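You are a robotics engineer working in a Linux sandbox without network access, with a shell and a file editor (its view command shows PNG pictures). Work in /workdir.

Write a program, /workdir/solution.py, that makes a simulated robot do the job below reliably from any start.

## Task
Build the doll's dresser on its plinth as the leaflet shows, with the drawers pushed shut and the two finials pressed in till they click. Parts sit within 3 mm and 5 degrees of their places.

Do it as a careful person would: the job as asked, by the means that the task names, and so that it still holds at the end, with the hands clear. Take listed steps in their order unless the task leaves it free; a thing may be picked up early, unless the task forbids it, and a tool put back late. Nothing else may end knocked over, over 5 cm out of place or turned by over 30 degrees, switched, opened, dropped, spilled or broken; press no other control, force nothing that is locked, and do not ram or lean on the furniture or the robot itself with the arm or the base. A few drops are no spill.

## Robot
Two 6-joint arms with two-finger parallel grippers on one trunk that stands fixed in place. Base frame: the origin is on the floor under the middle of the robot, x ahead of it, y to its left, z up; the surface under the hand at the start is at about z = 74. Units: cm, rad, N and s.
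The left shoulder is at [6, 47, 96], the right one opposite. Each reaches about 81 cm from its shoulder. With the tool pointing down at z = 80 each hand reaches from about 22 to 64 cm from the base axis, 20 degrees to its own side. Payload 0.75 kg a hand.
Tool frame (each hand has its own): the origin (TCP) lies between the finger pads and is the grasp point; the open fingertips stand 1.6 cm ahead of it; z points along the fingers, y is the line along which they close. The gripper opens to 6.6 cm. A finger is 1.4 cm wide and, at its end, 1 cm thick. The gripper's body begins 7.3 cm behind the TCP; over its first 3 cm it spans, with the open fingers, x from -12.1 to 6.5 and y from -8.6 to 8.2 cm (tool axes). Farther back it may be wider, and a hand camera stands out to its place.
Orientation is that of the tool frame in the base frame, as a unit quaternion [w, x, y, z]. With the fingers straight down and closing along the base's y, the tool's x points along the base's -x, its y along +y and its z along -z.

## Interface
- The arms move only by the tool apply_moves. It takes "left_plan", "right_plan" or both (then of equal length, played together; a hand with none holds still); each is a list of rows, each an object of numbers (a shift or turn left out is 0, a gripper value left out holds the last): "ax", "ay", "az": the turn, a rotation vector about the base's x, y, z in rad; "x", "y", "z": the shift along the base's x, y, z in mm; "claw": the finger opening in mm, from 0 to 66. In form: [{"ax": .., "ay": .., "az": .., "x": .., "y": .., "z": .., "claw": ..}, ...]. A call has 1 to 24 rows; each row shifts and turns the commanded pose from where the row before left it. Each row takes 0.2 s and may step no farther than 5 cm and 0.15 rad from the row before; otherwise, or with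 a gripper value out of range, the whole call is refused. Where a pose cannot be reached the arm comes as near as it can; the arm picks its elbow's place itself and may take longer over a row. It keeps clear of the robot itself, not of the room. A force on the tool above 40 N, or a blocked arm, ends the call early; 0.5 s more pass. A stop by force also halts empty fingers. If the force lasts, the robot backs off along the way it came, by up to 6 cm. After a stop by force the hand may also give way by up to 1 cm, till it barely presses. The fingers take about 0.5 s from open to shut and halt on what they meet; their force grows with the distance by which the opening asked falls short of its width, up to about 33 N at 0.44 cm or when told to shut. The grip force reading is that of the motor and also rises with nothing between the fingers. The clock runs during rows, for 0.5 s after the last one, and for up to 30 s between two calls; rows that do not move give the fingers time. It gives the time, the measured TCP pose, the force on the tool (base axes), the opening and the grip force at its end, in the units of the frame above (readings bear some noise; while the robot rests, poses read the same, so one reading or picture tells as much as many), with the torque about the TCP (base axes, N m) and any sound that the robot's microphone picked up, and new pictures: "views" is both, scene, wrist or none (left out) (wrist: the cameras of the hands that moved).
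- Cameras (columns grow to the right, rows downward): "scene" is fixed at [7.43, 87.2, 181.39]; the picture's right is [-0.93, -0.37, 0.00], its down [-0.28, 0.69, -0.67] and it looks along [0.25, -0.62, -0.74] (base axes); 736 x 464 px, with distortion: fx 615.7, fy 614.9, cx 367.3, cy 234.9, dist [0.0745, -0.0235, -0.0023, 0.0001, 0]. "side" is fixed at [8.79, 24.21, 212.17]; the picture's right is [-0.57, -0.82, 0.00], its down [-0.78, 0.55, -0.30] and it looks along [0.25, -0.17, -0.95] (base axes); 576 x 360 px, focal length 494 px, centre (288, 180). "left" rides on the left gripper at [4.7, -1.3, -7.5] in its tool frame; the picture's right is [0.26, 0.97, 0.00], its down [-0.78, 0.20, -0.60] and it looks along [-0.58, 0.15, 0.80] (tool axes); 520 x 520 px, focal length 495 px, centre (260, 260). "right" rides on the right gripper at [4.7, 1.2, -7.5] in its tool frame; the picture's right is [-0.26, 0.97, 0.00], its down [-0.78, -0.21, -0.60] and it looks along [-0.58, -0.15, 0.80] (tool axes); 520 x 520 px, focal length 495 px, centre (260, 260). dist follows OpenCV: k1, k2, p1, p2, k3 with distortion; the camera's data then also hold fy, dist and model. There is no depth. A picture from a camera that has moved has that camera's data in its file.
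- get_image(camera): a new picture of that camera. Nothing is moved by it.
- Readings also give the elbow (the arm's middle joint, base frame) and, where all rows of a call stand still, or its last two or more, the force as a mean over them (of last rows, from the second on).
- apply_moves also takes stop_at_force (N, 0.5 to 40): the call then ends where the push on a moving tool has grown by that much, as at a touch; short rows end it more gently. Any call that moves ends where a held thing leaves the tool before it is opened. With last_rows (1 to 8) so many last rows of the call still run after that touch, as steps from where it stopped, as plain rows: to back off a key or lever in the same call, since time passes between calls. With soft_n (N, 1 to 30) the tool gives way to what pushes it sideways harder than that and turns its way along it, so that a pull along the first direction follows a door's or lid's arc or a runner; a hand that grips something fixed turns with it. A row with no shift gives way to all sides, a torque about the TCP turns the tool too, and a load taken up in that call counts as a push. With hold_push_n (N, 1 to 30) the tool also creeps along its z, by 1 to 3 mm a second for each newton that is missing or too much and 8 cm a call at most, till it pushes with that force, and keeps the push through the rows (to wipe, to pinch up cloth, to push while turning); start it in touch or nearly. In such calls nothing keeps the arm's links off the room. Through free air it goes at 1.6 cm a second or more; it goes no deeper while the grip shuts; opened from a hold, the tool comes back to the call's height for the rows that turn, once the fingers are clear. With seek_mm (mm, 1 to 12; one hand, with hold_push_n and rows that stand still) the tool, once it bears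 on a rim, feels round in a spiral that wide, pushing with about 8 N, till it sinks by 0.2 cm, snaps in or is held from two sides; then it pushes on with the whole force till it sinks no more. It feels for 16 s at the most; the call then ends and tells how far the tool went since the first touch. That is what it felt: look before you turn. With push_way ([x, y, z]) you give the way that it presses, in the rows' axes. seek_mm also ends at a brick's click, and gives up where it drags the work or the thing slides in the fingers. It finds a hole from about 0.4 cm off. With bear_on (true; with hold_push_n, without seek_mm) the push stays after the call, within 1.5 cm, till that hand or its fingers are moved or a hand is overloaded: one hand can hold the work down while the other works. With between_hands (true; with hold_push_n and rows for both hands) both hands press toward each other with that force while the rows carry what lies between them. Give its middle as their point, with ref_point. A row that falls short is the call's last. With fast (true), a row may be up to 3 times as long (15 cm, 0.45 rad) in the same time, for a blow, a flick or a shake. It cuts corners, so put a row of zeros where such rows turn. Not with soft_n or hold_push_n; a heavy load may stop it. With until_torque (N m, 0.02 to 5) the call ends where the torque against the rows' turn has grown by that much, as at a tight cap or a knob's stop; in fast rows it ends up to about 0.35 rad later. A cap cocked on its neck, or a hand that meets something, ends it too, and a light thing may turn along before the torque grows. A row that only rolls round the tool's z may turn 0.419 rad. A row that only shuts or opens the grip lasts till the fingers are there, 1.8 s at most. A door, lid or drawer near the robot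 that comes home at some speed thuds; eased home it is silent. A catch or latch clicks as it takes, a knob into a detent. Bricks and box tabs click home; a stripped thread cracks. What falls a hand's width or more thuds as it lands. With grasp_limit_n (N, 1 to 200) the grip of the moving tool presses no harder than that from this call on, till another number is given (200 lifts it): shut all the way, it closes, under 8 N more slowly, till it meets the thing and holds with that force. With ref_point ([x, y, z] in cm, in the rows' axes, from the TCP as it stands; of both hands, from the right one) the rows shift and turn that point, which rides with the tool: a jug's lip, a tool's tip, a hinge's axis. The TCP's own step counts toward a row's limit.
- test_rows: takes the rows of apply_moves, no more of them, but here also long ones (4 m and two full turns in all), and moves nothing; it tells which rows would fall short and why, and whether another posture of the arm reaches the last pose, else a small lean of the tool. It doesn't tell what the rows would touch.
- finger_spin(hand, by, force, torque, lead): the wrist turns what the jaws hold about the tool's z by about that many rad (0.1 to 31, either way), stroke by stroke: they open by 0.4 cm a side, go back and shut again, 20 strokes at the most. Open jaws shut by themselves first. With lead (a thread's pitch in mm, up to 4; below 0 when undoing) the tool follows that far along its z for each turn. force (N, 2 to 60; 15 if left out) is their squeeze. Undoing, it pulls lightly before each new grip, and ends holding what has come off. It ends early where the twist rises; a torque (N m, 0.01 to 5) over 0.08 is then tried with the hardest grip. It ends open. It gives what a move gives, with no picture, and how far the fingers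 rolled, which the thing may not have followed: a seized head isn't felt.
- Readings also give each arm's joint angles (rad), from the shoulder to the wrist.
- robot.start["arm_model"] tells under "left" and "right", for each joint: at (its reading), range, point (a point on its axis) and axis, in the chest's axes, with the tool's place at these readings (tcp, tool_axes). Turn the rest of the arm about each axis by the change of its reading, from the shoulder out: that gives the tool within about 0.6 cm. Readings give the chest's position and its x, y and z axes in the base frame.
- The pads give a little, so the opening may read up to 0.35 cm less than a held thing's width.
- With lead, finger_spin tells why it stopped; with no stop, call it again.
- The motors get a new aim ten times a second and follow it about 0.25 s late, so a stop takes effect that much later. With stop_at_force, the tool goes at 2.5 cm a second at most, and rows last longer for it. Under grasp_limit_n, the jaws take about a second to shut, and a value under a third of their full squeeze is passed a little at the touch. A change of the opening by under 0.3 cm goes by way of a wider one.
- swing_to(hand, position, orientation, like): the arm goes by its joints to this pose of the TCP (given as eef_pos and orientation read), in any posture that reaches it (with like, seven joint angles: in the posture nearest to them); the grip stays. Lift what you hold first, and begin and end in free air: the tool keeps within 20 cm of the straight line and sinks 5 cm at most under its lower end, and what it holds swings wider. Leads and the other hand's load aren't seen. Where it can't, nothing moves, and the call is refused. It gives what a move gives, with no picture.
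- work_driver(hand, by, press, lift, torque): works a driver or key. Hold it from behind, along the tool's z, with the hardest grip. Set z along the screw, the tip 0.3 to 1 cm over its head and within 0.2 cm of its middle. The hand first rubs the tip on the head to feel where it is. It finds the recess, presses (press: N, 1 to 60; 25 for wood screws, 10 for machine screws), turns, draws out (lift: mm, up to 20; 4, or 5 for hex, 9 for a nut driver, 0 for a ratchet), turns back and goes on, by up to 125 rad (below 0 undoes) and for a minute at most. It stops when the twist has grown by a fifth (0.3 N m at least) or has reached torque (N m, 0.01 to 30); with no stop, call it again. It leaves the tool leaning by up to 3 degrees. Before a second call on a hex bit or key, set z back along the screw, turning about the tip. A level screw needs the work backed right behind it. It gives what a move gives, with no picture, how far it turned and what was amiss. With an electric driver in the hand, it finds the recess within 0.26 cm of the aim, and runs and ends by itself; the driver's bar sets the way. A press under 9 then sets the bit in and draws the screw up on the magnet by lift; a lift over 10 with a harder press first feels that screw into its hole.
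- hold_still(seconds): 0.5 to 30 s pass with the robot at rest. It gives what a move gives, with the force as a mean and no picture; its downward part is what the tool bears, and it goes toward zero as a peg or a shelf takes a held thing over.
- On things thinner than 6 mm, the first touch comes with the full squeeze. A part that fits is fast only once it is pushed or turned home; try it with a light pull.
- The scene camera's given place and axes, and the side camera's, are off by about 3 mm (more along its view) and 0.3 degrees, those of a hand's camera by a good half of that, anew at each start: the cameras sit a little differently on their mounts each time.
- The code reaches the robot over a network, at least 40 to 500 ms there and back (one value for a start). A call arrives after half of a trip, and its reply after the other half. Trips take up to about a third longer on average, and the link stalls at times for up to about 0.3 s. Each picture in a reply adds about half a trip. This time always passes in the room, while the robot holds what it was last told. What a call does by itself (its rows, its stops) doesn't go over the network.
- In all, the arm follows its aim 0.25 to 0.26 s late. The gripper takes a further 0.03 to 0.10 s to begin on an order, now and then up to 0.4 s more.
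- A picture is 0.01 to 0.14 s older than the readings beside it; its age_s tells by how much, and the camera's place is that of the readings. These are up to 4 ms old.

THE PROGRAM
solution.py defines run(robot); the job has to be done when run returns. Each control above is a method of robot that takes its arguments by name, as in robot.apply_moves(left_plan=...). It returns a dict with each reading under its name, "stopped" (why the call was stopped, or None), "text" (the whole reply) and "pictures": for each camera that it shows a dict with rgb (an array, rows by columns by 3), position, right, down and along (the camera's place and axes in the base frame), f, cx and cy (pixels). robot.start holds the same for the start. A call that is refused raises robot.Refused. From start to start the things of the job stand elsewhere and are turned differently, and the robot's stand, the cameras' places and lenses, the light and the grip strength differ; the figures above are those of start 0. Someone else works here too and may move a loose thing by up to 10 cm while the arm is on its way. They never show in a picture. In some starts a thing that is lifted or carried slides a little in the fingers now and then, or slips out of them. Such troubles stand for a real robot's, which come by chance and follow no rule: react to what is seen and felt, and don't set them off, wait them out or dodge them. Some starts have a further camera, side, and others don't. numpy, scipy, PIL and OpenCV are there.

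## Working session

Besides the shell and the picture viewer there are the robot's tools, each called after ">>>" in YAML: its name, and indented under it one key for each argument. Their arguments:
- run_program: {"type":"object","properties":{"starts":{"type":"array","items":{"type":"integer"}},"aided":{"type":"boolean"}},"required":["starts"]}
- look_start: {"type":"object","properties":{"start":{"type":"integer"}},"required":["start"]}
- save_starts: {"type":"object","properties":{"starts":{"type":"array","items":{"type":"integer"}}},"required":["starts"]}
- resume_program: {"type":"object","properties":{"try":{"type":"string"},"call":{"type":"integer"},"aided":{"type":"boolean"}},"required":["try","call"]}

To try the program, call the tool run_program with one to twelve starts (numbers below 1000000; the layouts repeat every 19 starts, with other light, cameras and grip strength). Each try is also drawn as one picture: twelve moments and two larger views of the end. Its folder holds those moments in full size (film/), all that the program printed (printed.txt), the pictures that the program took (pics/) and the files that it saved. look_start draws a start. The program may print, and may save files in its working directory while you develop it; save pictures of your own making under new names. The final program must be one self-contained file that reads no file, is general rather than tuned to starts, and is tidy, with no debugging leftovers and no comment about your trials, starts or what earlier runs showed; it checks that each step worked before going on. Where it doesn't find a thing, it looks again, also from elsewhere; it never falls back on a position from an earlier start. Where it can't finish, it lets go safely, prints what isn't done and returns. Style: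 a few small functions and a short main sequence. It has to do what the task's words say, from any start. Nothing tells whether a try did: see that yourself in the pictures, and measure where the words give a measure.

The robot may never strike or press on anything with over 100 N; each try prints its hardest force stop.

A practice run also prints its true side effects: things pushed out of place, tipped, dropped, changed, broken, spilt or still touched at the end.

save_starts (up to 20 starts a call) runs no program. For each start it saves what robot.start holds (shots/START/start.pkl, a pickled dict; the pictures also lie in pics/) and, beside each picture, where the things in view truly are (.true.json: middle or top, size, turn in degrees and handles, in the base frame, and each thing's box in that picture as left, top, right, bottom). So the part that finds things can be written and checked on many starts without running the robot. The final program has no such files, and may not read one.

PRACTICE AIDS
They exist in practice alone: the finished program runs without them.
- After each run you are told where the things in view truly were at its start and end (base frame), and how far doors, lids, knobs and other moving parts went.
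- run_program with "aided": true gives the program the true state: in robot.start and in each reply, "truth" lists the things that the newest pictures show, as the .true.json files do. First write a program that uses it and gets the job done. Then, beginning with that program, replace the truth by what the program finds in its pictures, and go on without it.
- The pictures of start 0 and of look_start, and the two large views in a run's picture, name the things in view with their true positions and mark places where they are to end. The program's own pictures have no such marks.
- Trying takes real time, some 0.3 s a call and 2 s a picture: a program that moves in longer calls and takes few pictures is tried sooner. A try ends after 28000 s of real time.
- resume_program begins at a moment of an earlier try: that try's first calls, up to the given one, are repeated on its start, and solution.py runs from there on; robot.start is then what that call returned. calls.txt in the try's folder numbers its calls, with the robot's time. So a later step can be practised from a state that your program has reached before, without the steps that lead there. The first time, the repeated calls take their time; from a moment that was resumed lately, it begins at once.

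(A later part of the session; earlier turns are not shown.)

```bash
cd /workdir && wc -l src/*.py && cat src/i_skills.py
```

```text
    71 src/a_math.py
   227 src/b_shapes.py
   101 src/c_things.py
   212 src/d_arm.py
   244 src/e_vision.py
   274 src/f_cell.py
   189 src/g_room.py
   234 src/h_plan.py
   388 src/i_skills.py
   183 src/j_main.py
  2123 total

# ---------------------------------------------------------------- looking for parts

LOOKOUTS = [(-7, 22), (-7, -24), (-9, 3), (-7, -8), (4, 20), (4, -20), (-18, 26), (-18, -26), (-18, 0), (6, 0),
            (-4, 38), (-4, -38)]
FROM_ABOVE, FROM_ASIDE = np.array([-.5, -.3, 1]), np.array([-1, -.4, .5])


def check(cell, *arms):
    """Looks; a part that has gone from its place on the mat is sought in the same pictures."""
    cell.look(*arms)
    cell.seek([part for part in cell.parts if part.missed and part.lying])


def look_down_on(cell, x, y):
    """Looks at a place of the mat with the nearer of the free hands."""
    arm = min(cell.arms, key=lambda arm: abs(arm.base[1, 3] - y) + 100 * bool(cell.load(arm)))
    posture = viewpoint(cell, arm, np.array([x, y, 0.]), FROM_ABOVE * (1, arm.sign, 1), (34, 40))
    go_to_work(cell, arm, [arm.tool(posture)], OPEN)
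    check(cell, arm)
    if not arm.calibrated:
        cell.calibrate(*cell.views)
    cell.search()


def view_closely(cell, point, bearing=0):
    """Looks at a point with each free hand, from its own side."""
    free = [arm for arm in cell.arms if not cell.load(arm)]
    for arm in free:
        other, side = arm.other, place(turn(Z, bearing), (-1, -arm.sign, 1.1))
        beside = arm_balls(other, other.angles, OPEN, cell.load(other))
        travel(cell, arm, viewpoint(cell, arm, point, side, (25, 30, 35), beside, keenness=5), OPEN)
    check(cell, *free)


def best_rival(cell, part, guesses):
    """The part as it best fits the last pictures, when tried in these poses."""
    return cell.fitting(cell.views, [Thing(part.name, T, 4 * part.doubt, part.holder) for T in guesses], but=part)[0]


def refind(cell, part, guesses, clearly=True):
    """Tries other poses for a part whose edges fit the last pictures poorly; tells whether it is seen then."""
    if not part.clearly_seen:
        best = best_rival(cell, part, [part.pose, *guesses])
        if (best.clearly_seen if clearly else best.seen) and best.fits_better_than(part):
            part.adopt(best)
    return part.seen


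def follow_clues(cell):
    """Takes up to three close looks, each from other sides, at the places where lost parts may lie."""
    for bearing in (0, *dice.permutation((-35, 35))):
        if cell.lost and cell.clues:
            point = cell.clues.pop()
            cell.clues = [clue for clue in cell.clues if norm(clue - point) > 4]
            with contextlib.suppress(Mishap):
                view_closely(cell, point, bearing)
                cell.search()
            cell.clues = cell.clues or [point]
    cell.clues = []


def survey(cell):
    """Looks over the mat, place by place, till all parts are known and both cameras are calibrated."""
    for x, y in LOOKOUTS:
        if all(arm.calibrated for arm in cell.arms):
            follow_clues(cell)
            if not cell.lost:
                return
        look_down_on(cell, x, y)


def go_watched(cell, arm, poses, point, opening=None):
    """Takes an arm to the first of its working poses, and the other hand's camera to where it sees a point."""
    watcher, postures = arm.other, arm.solve(np.array(poses))
    if not np.isfinite(postures).all():
        raise Mishap(f"that is out of the {arm.name} arm's reach")

    def watch():
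        side, beside = FROM_ASIDE * (1, watcher.sign, 1), arm_balls(arm, [*postures[::-1], arm.angles], OPEN, cell.load(arm))
        travel(cell, watcher, viewpoint(cell, watcher, point, side, (20, 24, 29, 35), beside), OPEN)

    try:
        watch()
        travel(cell, arm, postures[0], opening)
    except Mishap:
        travel(cell, watcher, RESTING)
        travel(cell, arm, postures[0], opening)
        with contextlib.suppress(Mishap):
            watch()


def slips(part):
    """The poses in the hand to which a part is likely to have slid or swung."""
    slides = [shift(x, 0, z) for x, z in ((.6, 0), (-.6, 0), (0, .6), (0, 1.2), (.6, .8), (-.6, .8))]
    swings = [turn(Y, angle) for angle in both(5, 10, 16, 23, 31, 40, 50, 62, 75, 90)]
    askew = part.home[:3, :3] @ skew(part.name, inv(part.home))
    squarings = [moved(np.eye(4), np.r_[0, 0, 0, -share * askew]) for share in (.5, 1) if part.doubt is ASKEW]
    return [shift(*PAD) @ slip @ shift(*-PAD) @ part.home for slip in squarings + slides + swings]


def check_hold(cell, part, *arms, most=1.5):
    """Finds how a part sits in the fingers, by these arms' cameras or both; it may have slid by so much at most."""
    if part.holder.opening < EMPTY:
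        raise Mishap(f"the {part.name} has slipped out of the fingers")
    check(cell, *arms or cell.arms)
    if not refind(cell, part, slips(part)) and part.edges_in_view > 1.5 * part.enough_edges:
        raise Mishap(f"the {part.name} is not to be seen in the {part.holder.name} hand")
    slip, part.home = norm(part.from_home() * (1, 1, 1, 4, 4, 4)), part.pose
    if slip > most:
        raise Mishap(f"the {part.name} has shifted in the fingers")


def study_hold(cell, part, lean):
    """Finds a part that may have slid far in the fingers, by the other hand's look at the plane in which it slides."""
    arm, watcher = part.holder, part.holder.other
    natural = unit(FROM_ASIDE * (1, 2 * watcher.sign, 1))
    side = arm.where[:3, 1] * np.sign(arm.where[:3, 1] @ natural) + lean * natural
    beside = arm_balls(arm, arm.angles, OPEN)
    travel(cell, watcher, viewpoint(cell, watcher, part.where[:3, 3], side, (26, 31, 37), beside, keenness=5), OPEN)
    check(cell, *cell.arms)
    best, axes = best_rival(cell, part, [part.pose, *slips(part)]), np.eye(3)[abs(part.pose[1, :3]) < .7]
    for axis in [*axes, *axes]:
        slid = best_rival(cell, part, [best.pose @ shift(*far * axis) for far in both(.7, 1.4, 2.1, 2.8, 3.6)])
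        best = slid if slid.merit > best.merit + part.enough_edges / 2 else best
    if best.merit > part.merit + part.enough_edges / 2:
        part.adopt(best)
    if not part.seen:
        raise Mishap(f"the {part.name} is not to be seen in the {arm.name} hand")
    part.home = part.pose


# ---------------------------------------------------------------- handling

GENTLY, FIRMLY = 8, 200


def take(cell, part, leg, then=()):
    """Closes a hand on a part, where it lies or where the other hand holds it."""
    arm, planned, name = leg.arm, part.where, part.name

    def tool(before):
        return part.where @ leg.tool @ shift(z=-before)

    go_to_work(cell, arm, [tool(BACK_OFF), tool(0), *then], OPEN)
    for _ in range(3):
        if part.holder:
            check_hold(cell, part)
        else:
            check(cell, arm)
            cell.seek([part] if part in cell.parts and not part.seen else [])
        if part not in cell.parts or part.name != name or norm(step_to(planned, part.where) * (1, 1, 1, 6, 6, 6)) > 2:
            raise Mishap(f"the {name} is not where it was")
        if norm(step_to(arm.where, tool(BACK_OFF))[:3]) < 1:
            break
        arm.go(tool(BACK_OFF))
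    askew = norm(skew(name, leg.tool))
    may_jam = askew > .06 and leg.width < 1
    arm.run_up(tool(1.5), tool(0)[:3, 2], .17 - .3 * askew, clear_of(leg.width + may_jam))
    arm.slide(tool(0))
    if norm(step_to(arm.where, tool(0))[:3]) > .45:
        raise arm.snag(f"does not get its fingers round the {name}")
    arm.grip(0, grasp_limit_n=GENTLY if may_jam else FIRMLY)
    if not leg.width - .4 < arm.opening < leg.width + .7:
        raise Mishap(f"the fingers closed to {arm.opening} cm on the {name}")


def back_off(arm, width):
    arm.grip(clear_of(width))
    arm.slide(arm.where @ shift(z=-1.2))
    arm.go(arm.where @ shift(z=1.2 - BACK_OFF))


def hold(part, leg):
    part.expect(inv(leg.tool), ASKEW if norm(skew(part.name, leg.tool)) > .06 else GRIPPED, leg.arm)
    part.width, leg.arm.clicked = leg.width, False


def pick_up(cell, part, leg, berth):
    lift = shift(*-berth.way * berth.length)
    take(cell, part, leg, [lift @ part.where @ leg.tool])
    hold(part, leg)
    leg.arm.slide(lift @ leg.arm.where)
    if part.doubt is ASKEW:
        leg.arm.grip(0, grasp_limit_n=FIRMLY)
        check_hold(cell, part, leg.arm, most=3)


def let_go(part):
    arm = part.holder
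    part.expect(part.where, LET_GO)
    part.clicked = arm.clicked
    back_off(arm, part.width)


def meeting(cell, part, leg):
    """The holder's joint angles at which the other hand can best take the part over."""
    giver, count = part.holder, 6000
    tools = np.array([inv(part.pose), leg.tool])
    middle = np.mean([arm.base[:3, 3] for arm in cell.arms], 0)
    at = np.c_[dice.uniform(-17, -8, count), middle[1] + dice.uniform(-8, 8, count), dice.uniform(9, 20, count)]
    poses = pose(at, Rotation.random(count, random_state=dice).as_matrix()) @ shift(*-tools[:, :3, 3].mean(0))
    visits = [(arm, arm.solve(poses @ tool @ shift(z=-back))) for arm, tool in zip((giver, leg.arm), tools) for back in (0, BACK_OFF)]
    cost = sum(strain(q) + .05 * np.square(np.nan_to_num(q[:, 3])) for _, q in visits) + at[:, 2] / 10
    cost += sum(np.maximum((poses @ tool @ arm.camera.pose)[:, 2, 2] + .4, 0) for arm, tool in zip((giver, leg.arm), tools))
    best = np.argsort(cost)[:min(200, np.isfinite(cost).sum())]
    if len(best):
        gaps = [room_for_arm(arm, q[best], OPEN, cell.obstacles()) for arm, q in visits]
        gaps.append(room(place(poses[best], part.shape.points), 0, cell.obstacles()))
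        gaps.append(.8 + ball_gaps(arm_balls(giver, visits[0][1][best], clear_of(part.width)),
                                   arm_balls(leg.arm, visits[2][1][best], clear_of(leg.width))).diagonal())
        cost = cost[best] + tightness(np.min(gaps, 0), 1.8, 3)
        if np.isfinite(cost).any():
            return visits[0][1][best[cost.argmin()]]
    raise Mishap(f"the hands cannot meet with the {part.name}")


def hand_over(cell, part, leg):
    giver, width = part.holder, part.width
    go_to_work(cell, giver, [giver.tool(meeting(cell, part, leg))])
    check_hold(cell, part, giver)
    take(cell, part, leg)
    hold(part, leg)
    back_off(giver, width)


def lay_down(cell, part, berth, look=True):
    arm = part.holder

    def tool(above):
        return shift(z=above) @ berth.pose @ inv(part.pose)

    go_to_work(cell, arm, [tool(berth.length), tool(0) @ shift(z=-BACK_OFF), tool(0)])
    if look:
        check_hold(cell, part, arm, most=1)
    with contextlib.suppress(*[Mishap] * (not look)):
        arm.go(tool(.5))
        arm.slide(tool(-.15))
    let_go(part)
    part.expect(pose((*part.pose[:2, 3], berth.pose[2, 3]), berth.pose[:3, :3]), ON_MAT)


# ---------------------------------------------------------------- joining

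FINGERTIPS = np.array([(x, y, 1.6) for x in both(.6) for y in both(.85)])
PEEP = 3.5


def mates(cell, step):
    return [part for part in cell.parts if part.name == step.mates and part.goal is not None]


def joints(cell, step):
    """For each mate of a step, the point where the part will first touch it, and how far that lies off its place."""
    for mate in mates(cell, step):
        point = np.clip(place(inv(mate.goal), step.goal[:3, 3] - 10 * step.way), mate.shape.low, mate.shape.high)
        yield place(mate.goal, point), place(mate.pose, point) - place(mate.goal, point)


def mates_offset(cell, step):
    return np.mean([off for _, off in joints(cell, step)], 0)


def still_to_go(cell, part, step):
    """How far the part is from home along its way, at the joint where it is farthest."""
    return max((point + off - place(part.where @ inv(step.goal), point)) @ step.way for point, off in joints(cell, step))


def short_of_goal(part, step):
    return step_to(part.where, step.goal)[:3] @ step.way


def in_line(cell, part, step):
    """Whether a part lies in its joints, be it not yet home."""
    aside = np.cross(step_to(step.goal, part.where)[:3] - mates_offset(cell, step), step.way)
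    askew = np.cross(part.where[:3, 2], Z) if part.name == "finial" else step_to(step.goal, part.where)[3:]
    return norm(aside) < .4 and norm(askew) < .13 and -.35 < still_to_go(cell, part, step) < step.gates[-1] - .2


def found_in_joints(cell, part, step):
    """Seeks a part in the last pictures along the line on which it goes in."""
    return refind(cell, part, [shift(*-step.way * back) @ step.goal for back in (0, .4, .8, 1.3, 1.8)])


def watch_joint(cell, part, step):
    """Looks at a held part and at its mates, which one that is slid in may have tipped back."""
    for mate in mates(cell, step):
        mate.pose = mate.home
    check_hold(cell, part, most=.7)
    for mate in mates(cell, step) if step.way[0] else ():
        heel = mate.goal @ shift(mate.shape.high[0], 0, mate.shape.low[2] + .9)
        refind(cell, mate, [heel @ turn(Y, angle) @ inv(heel) @ mate.goal for angle in (3, 6, 9, 12, 15)], clearly=False)
    if all(mate.missed for mate in mates(cell, step)):
        raise Mishap(f"the {step.mates} is not in its place")
    return still_to_go(cell, part, step)


def tool_for(part, step, before, aside=0):
    """The tool's pose at which a held part is so far before its goal."""
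    return shift(*aside - step.way * before) @ step.goal @ inv(part.pose)


def pass_gate(cell, part, step, gate):
    """Pushes a held part through a gate; where it sticks, it is drawn back and aimed a little otherwise.
    Past the first gate the mates lean sideways as the part leads them, so it follows them that way no longer."""
    arm, first = part.holder, gate == step.gates[0]
    length = .65 if first else min(.65, step.gates[0] - gate - .8)
    for attempt in range(7):
        offset = mates_offset(cell, step) * (1 if first else np.maximum(step.way, Z))
        aside = offset + step.high * Z + np.cross(dice.normal(0, .025 * min(attempt, 3), 3), step.way)
        arm.run_up(tool_for(part, step, gate + .35, aside), step.way, .07, length=length)
        for depth in (.5, .8):
            (arm.weave if "shelf" in part.name and not first else arm.slide)(tool_for(part, step, gate - depth, aside))
            if arm.clicked:
                return
            left = watch_joint(cell, part, step)
            tipped = step.way[0] and attempt < 3 and any(mate.missed for mate in mates(cell, step))
            if left < gate - .3 and not tipped:
                return
            if tipped or left > gate - .05 or (mates_offset(cell, step) - offset) @ step.way > .3:
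                break
        arm.slide(shift(*-step.way * (gate + .6 - short_of_goal(part, step))) @ arm.where)
        watch_joint(cell, part, step)
    raise Mishap(f"the {part.name} does not go in")


def fit_in(cell, part, step):
    """Leads a held part through its gates, while the other hand's camera watches too, and lets go."""
    arm, last = part.holder, tool_for(part, step, step.short)
    mouth = step.goal[:3, 3] + step.way * ((part.shape.starts @ step.way).max() - step.gates[0])
    stops = [step.gates[0] + above for above in (5, 3.2) if step.way[2] and part.shape.high[1] > 5]
    stops = [stop for stop in stops if np.isfinite(strain(arm.solve(tool_for(part, step, stop))))][:1] + [step.gates[0] + 1.2]
    go_watched(cell, arm, [*[tool_for(part, step, stop) for stop in stops], last @ shift(z=-BACK_OFF), last], mouth)
    watch_joint(cell, part, step)
    for stop in stops[1:]:
        arm.go(tool_for(part, step, stop))
        watch_joint(cell, part, step)
    for gate in step.gates:
        if still_to_go(cell, part, step) > gate - .3:
            pass_gate(cell, part, step, gate)
    rest = still_to_go(cell, part, step) - step.short
    end = tool_for(part, step, short_of_goal(part, step) - rest - .12, step.high / 2 * Z)
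    if rest > .1 and not arm.clicked:
        (arm.weave if "shelf" in part.name else arm.slide)(end)
    for force in (2, 4, 6) if part.name == "finial" else ():
        if not arm.clicked:
            arm.slide(end, force * step.way)
    let_go(part)


@functools.cache
def pokes():
    """Poses of a shut hand that points more or less along z and has the foremost bit of its tips at the origin."""
    turns = np.array([turn(Z, bearing) @ turn(Y, tilt) @ turn(Z, roll - bearing) for tilt in range(0, 60, 12)
                      for bearing in range(0, 360, 30 if tilt else 360) for roll in range(0, 360, 30)])
    corners = place(turns, FINGERTIPS)
    weights = np.exp(corners[..., 2:] / .3)
    foremost = np.c_[((weights * corners).sum(1) / weights.sum(1))[:, :2], corners[..., 2].max(1)]
    return pose(-foremost) @ turns


def press(cell, part, step, force):
    """Pushes a part home with shut fingers, after a look between them."""
    facing = turn(Y, 90 if step.way[0] else 180) @ pokes()

    def tool(part_at, before):
        return shift(*place(part_at, step.spot) - before * step.way) @ facing

    options = []
    for arm in cell.arms:
        start, end = arm.solve(tool(part.where, 2.5)), arm.solve(tool(step.goal, .5))
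        cost = strain(start) + 3 * strain(end) + .4 * abs(np.nan_to_num(start) - arm.angles).sum(1)
        cost += 5 - 5 * facing[:, :3, 2] @ step.way + 2 * step.way[0] * abs(facing[:, 2, 2])
        fine = np.isfinite(cost)
        cost[fine] += tightness(room_for_arm(arm, start[fine], PEEP, cell.obstacles()), .5, 1.5)
        cost[fine] += tightness(room_for_arm(arm, end[fine], 0, cell.obstacles(but=part) + [Thing(part.name, step.goal)]), .2, .5)
        options.append((cost.min(), arm, cost.argmin()))
    cost, arm, choice = min(options, key=lambda option: option[0])
    if not np.isfinite(cost):
        raise Mishap(f"no fingertip gets at the {part.name}")
    facing, arm.clicked = facing[choice], False
    go_watched(cell, arm, [tool(part.where, 2.5), tool(step.goal, 0)], place(part.where, step.spot), PEEP)
    check(cell, *cell.arms)
    arm.run_up(tool(part.where, .6), step.way, .12, 0)
    arm.slide(tool(shift(*mates_offset(cell, step) * (1 - abs(step.way))) @ step.goal, -.15), force * step.way)
    arm.slide(shift(*-step.way) @ arm.where)
    arm.go(tool(step.goal, 2.5 + short_of_goal(part, step)), PEEP)
    part.pose, part.clicked = step.goal, part.clicked or arm.clicked
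```

```bash
cd /workdir && cat src/j_main.py src/c_things.py
```

```text
# ---------------------------------------------------------------- the job

ATTEMPTS, ROUNDS = 8, 60


def loose(cell, name):
    return [part for part in cell.parts if part.name == name and part.goal is None]


def choose(cell, step):
    """The best plan for one of the loose parts of the step's kind, or else for a thing in its way."""
    parts = cell.held or loose(cell, step.name)
    if not parts:
        raise Mishap(f"no {step.name} is to be seen")
    for askew in (False, True):
        options = [plan(cell, part, step, askew) if part.name == step.name else plan_aside(cell, part) for part in parts]
        best = min(options, key=lambda option: option.cost)
        if not np.isfinite(best.cost) and not askew and (hindrance := in_the_way(cell, parts, step)):
            best = plan_aside(cell, parts[0] if cell.held else hindrance)
        if np.isfinite(best.cost):
            return best
    raise Mishap(f"the {step.name} cannot be brought to its place as it lies")


def clear_lane(cell, step):
    """Lays aside what lies on the mat where the fingers need room to lead a part in."""
    lane = place(step.goal, step.spot) - np.outer(range(6), step.way)
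    for part in [part for part in cell.parts if part.lying and room(lane[None], 3.6, [part]) < 0]:
        aside = plan_aside(cell, part)
        if np.isfinite(aside.cost):
            pick_up(cell, part, aside.leg, way_up(part))
            lay_down(cell, part, aside.then)


def bring(cell, step):
    """Takes a loose part of the step's kind to its place, regripping it on the way as needed."""
    if not cell.held:
        survey(cell)
        clear_lane(cell, step)
    for _ in range(12):
        if not cell.held:
            survey(cell)
        _, part, leg, then = choose(cell, step)
        if not part.holder:
            pick_up(cell, part, leg, way_out(part, step))
            continue
        hold(part, leg)
        if then is None:
            fit_in(cell, part, step)
            return part
        (hand_over if isinstance(then, Leg) else lay_down)(cell, part, then)
    raise Mishap(f"the {step.name} gets no nearer")


def seat(cell, part, step):
    """Looks whether a part that was let go in its joints is home, and pushes it there if it isn't."""
    for attempt in range(6):
        part.home = shift(*-step.way * short_of_goal(part, step)) @ step.goal
        part.doubt = WOBBLY + spread(*.25 * step.way, 0, 0, 0)
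        part.pose = part.home if part.name == "finial" else part.pose
        check(cell, *cell.arms)
        if not part.clearly_seen or attempt == 2:
            view_closely(cell, step.goal[:3, 3])
            if not found_in_joints(cell, part, step):
                part.expect(part.pose, ASKEW)
                cell.seek([] if refind(cell, part, []) else [part])
        if part not in cell.parts or not in_line(cell, part, step):
            raise Mishap(f"the {part.name} is not in its joints")
        home = max(still_to_go(cell, part, step), short_of_goal(part, step)) < .15
        if part.clicked or home and (part.name != "finial" or attempt > 3):
            part.home = part.goal = step.goal
            part.doubt = WOBBLY
            return
        part.home = part.pose
        press(cell, part, step, step.force + attempt * max(step.force / 2, .4))
    raise Mishap(f"the {part.name} does not go home")


def inspect(cell):
    """Looks the dresser over; a part that has come out of its place counts as loose again."""
    view_closely(cell, Z * max(part.goal[2, 3] for part in cell.parts if part.goal is not None) / 2)
    built = [(step, cell.built(step)) for step in STEPS if cell.built(step)]
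    for step, part in built:
        if found_in_joints(cell, part, step) and short_of_goal(part, step) > .2:
            part.expect(part.pose, LET_GO)
            part.goal, part.clicked = None, False
    cell.seek([part for _, part in built if part.missed])


def put_aside(cell, part):
    aside = plan_aside(cell, part)
    if not np.isfinite(aside.cost):
        raise Mishap(f"there is no room to lay the {part.name} down")
    lay_down(cell, part, aside.then, look=False)


def make_sure_of(cell, part, step):
    """Leaves a held part in its joints, or draws it clear and looks at it; if that fails, it is laid down."""
    arm = part.holder
    if part.name == step.name and (arm.clicked or in_line(cell, part, step)):
        let_go(part)
        return
    if norm(part.where[:3, 3] - step.goal[:3, 3]) < step.gates[0] + 5:
        for length in (step.gates[0] + 1.2 - short_of_goal(part, step), -3 * step.way[2]):
            with contextlib.suppress(Mishap):
                arm.slide(shift(*-step.way * max(length, 0)) @ arm.where)
    for lean in (.5, 3):
        with contextlib.suppress(Mishap):
            study_hold(cell, part, lean)
            return
    put_aside(cell, part)


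def recover(cell, step):
    """Gets the hands clear of what they touch after a mishap, and makes sure of what they hold."""
    cell.forget([part for part in cell.held if part.holder.opening < EMPTY])
    for arm in [arm for arm in cell.arms if not cell.load(arm)]:
        with contextlib.suppress(Mishap):
            if room_for_arm(arm, arm.angles[None], arm.opening, cell.obstacles() + cell.held) < .8:
                back_off(arm, arm.opening)
            if cell.setbacks > 1:
                travel(cell, arm, RESTING)
    for part in cell.held:
        make_sure_of(cell, part, step)


def advance(cell):
    """Does the first step of the leaflet that is still open."""
    if cell.setbacks:
        recover(cell, cell.open_steps[0])
    if any(part.missed and part.goal is not None for part in cell.parts):
        inspect(cell)
    step = cell.open_steps[0]
    started = [part for part in loose(cell, step.name) if not part.holder and in_line(cell, part, step)]
    seat(cell, started[0] if started else bring(cell, step), step)


def set_up(robot):
    """Finds the kit by the first camera that shows it, or gives None."""
    cameras = [name for name in ("scene", "side", "left", "right") if name in robot.start["pictures"]]
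    for name in 2 * cameras:
        kit = find_kit(robot.get_image(camera=name)["pictures"][name])
        if kit is not None:
            return Cell(robot, kit)


def stand_clear(cell):
    """Lays down what is still held, and takes both hands away."""
    for _ in range(3):
        with contextlib.suppress(Mishap, cell.robot.Refused):
            if cell.open_steps:
                recover(cell, cell.open_steps[0])
            for part in cell.held:
                put_aside(cell, part)
            for arm in cell.arms:
                travel(cell, arm, RESTING)
            return


def build(cell):
    for _ in range(ROUNDS):
        try:
            if cell.open_steps:
                advance(cell)
            if not cell.open_steps:
                inspect(cell)
            cell.setbacks = 0
        except (Mishap, cell.robot.Refused) as trouble:
            print(f"Trying again: {trouble}.")
            cell.setbacks += 1
        if cell.setbacks == ATTEMPTS or not (cell.setbacks or cell.open_steps):
            return


def run(robot):
    cell = set_up(robot)
    if cell is None:
        print("Nothing is done: the kit is not to be seen.")
        return
    build(cell)
    stand_clear(cell)
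    left = ", ".join(step.name for step in cell.open_steps)
    print(f"Not done: {left}." if left else "The dresser is built.")

# ---------------------------------------------------------------- things and steps

IN_PLACE = spread(.07, .07, .05, .015, .015, .012)
WOBBLY = spread(.09, .22, .05, .035, .02, .015)
IN_HOLDER = spread(.12, .12, .03, .02, .015, .02)
ON_MAT = spread(.5, .5, .04, .015, .015, .12)
ASTRAY = spread(.8, .8, .8, .15, .15, .15)
LET_GO = spread(.2, .2, .2, .04, .04, .04)
GRIPPED = spread(.2, .06, .2, .02, .06, .02)
ASKEW = spread(.6, .3, .6, .15, .15, .15)


class Thing:
    """Its pose is in the kit's frame or, while an arm holds it, in that tool's.
    Before each look it is believed to be at home, with the covariance doubt."""

    def __init__(self, name, at, doubt=None, holder=None):
        self.name, self.goal, self.width, self.redness, self.clicked = name, None, None, 0, False
        self.edges_in_view = self.edges_found = 0
        self.expect(at, doubt, holder)

    def expect(self, at, doubt, holder=None):
        self.pose, self.home, self.doubt, self.holder = at, at, doubt, holder

    def adopt(self, other):
        self.pose, self.edges_found, self.edges_in_view = other.pose, other.edges_found, other.edges_in_view

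    @property
    def lying(self):
        return self.doubt is ON_MAT

    @property
    def shape(self):
        return SHAPES[self.name]

    @property
    def where(self):
        return self.holder.where @ self.pose if self.holder else self.pose

    @property
    def enough_edges(self):
        return min(20, 2.7 * norm(self.shape.high - self.shape.low))

    @property
    def seen(self):
        return self.edges_found > max(.6 * self.enough_edges, .45 * self.edges_in_view)

    @property
    def clearly_seen(self):
        return self.edges_found > max(self.enough_edges, .62 * self.edges_in_view)

    @property
    def missed(self):
        return self.edges_in_view > 1.5 * self.enough_edges and self.edges_found < .35 * self.edges_in_view

    @property
    def merit(self):
        return 3 * self.edges_found - self.edges_in_view

    def fits_better_than(self, other):
        """Whether this pose of a thing is clearly the truer; it needs more edges if none speak against the other."""
        shares = [thing.edges_found / (thing.edges_in_view + 4) for thing in (self, other)]
        refuted = other.edges_in_view - other.edges_found > self.enough_edges / 2
        return self.merit > other.merit + self.enough_edges * (.5 if refuted else 4) and shares[0] > shares[1] + .1

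    def twists(self):
        return np.kron(np.eye(2), self.holder.where[:3, :3] if self.holder else np.eye(3))

    def from_home(self):
        return step_to(self.home, self.pose)

    def nudge(self, step):
        self.pose = moved(self.pose, step)


HOLDERS = [("plinth", 0, 0, .7), ("drawer shelf", -3.5, -18.2, 1.1), ("worktop", 5.2, -18.2, 1.3),
           ("back panel", 6.8, 25.5, 8.5), ("cornice", -11, -18.2, 1.3),
           *[("cupboard side", -16.35, y, 4.6) for y in (12.5, 17.2, 21.9)],
           *[("rack side", -16.6, y, 5.1) for y in (27, 31.5)],
           *[("plate shelf", x, y, 1.1) for x, y in ((-17.5, -18.2), (.9, 21.5))],
           *[("finial", x, -30.8, 1.84) for x in (.5, 6)]]
DRAWERS = ["red drawer", "blue drawer"]
KIT = collections.Counter([name for name, *_ in HOLDERS] + 2 * DRAWERS)

# A part goes in along `way` and meets its mates at each gate, a distance before its goal.
# One that is slid in is aimed `high`, since it would tip its mates by bearing down on them, and is
# let go `short` of the goal. A fingertip can push it home at `spot` on the part, with about `force`.
Step = collections.namedtuple("Step", "name goal way mates gates spot force short high", defaults=(1.5, 0, 0))
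STEPS = [
    *[Step("cupboard side", shift(-.35, y, 4.9), -Z, "plinth", [.9], (.8, 0, 3.5)) for y in POSTS],
    Step("drawer shelf", shift(-.35, 0, 4.92), X, "cupboard side", [4.5, 2.25], (-2.25, 1.6, 0), 0, 1.45, .08),
    Step("worktop", shift(0, 0, 8.9), -Z, "cupboard side", [.9], (-.4, 0, .5)),
    Step("back panel", shift(2.235, 0, 8.9), -Z, "worktop", [9, 4.8, .95], (0, 0, 8.5)),
    *[Step(name, shift(-.95, y, z), X, "cupboard side", [4.55], (-2.85, 0, 0), 0, 1.8, .08)
      for name, z in (("red drawer", 2.93), ("blue drawer", 6.75)) for y in (-3.1, 3.1)],
    *[Step("rack side", shift(.8, y, 13.4), -Z, "worktop", [.9], (0, 0, 4.9)) for y in POSTS[::2]],
    *[Step("plate shelf", shift(.8, 0, z), X, "rack side", [2.4, 1.2], (-1.2, 0, 0), 0, .65, .07) for z in (12.15, 14.95)],
    Step("cornice", shift(.8, 0, 17.9), -Z, "rack side", [.9], (0, 0, .5)),
    *[Step("finial", shift(.8, y, 19.16), -Z, "cornice", [.85], (0, 0, 1.6), 4) for y in (4, -4)],
]
```

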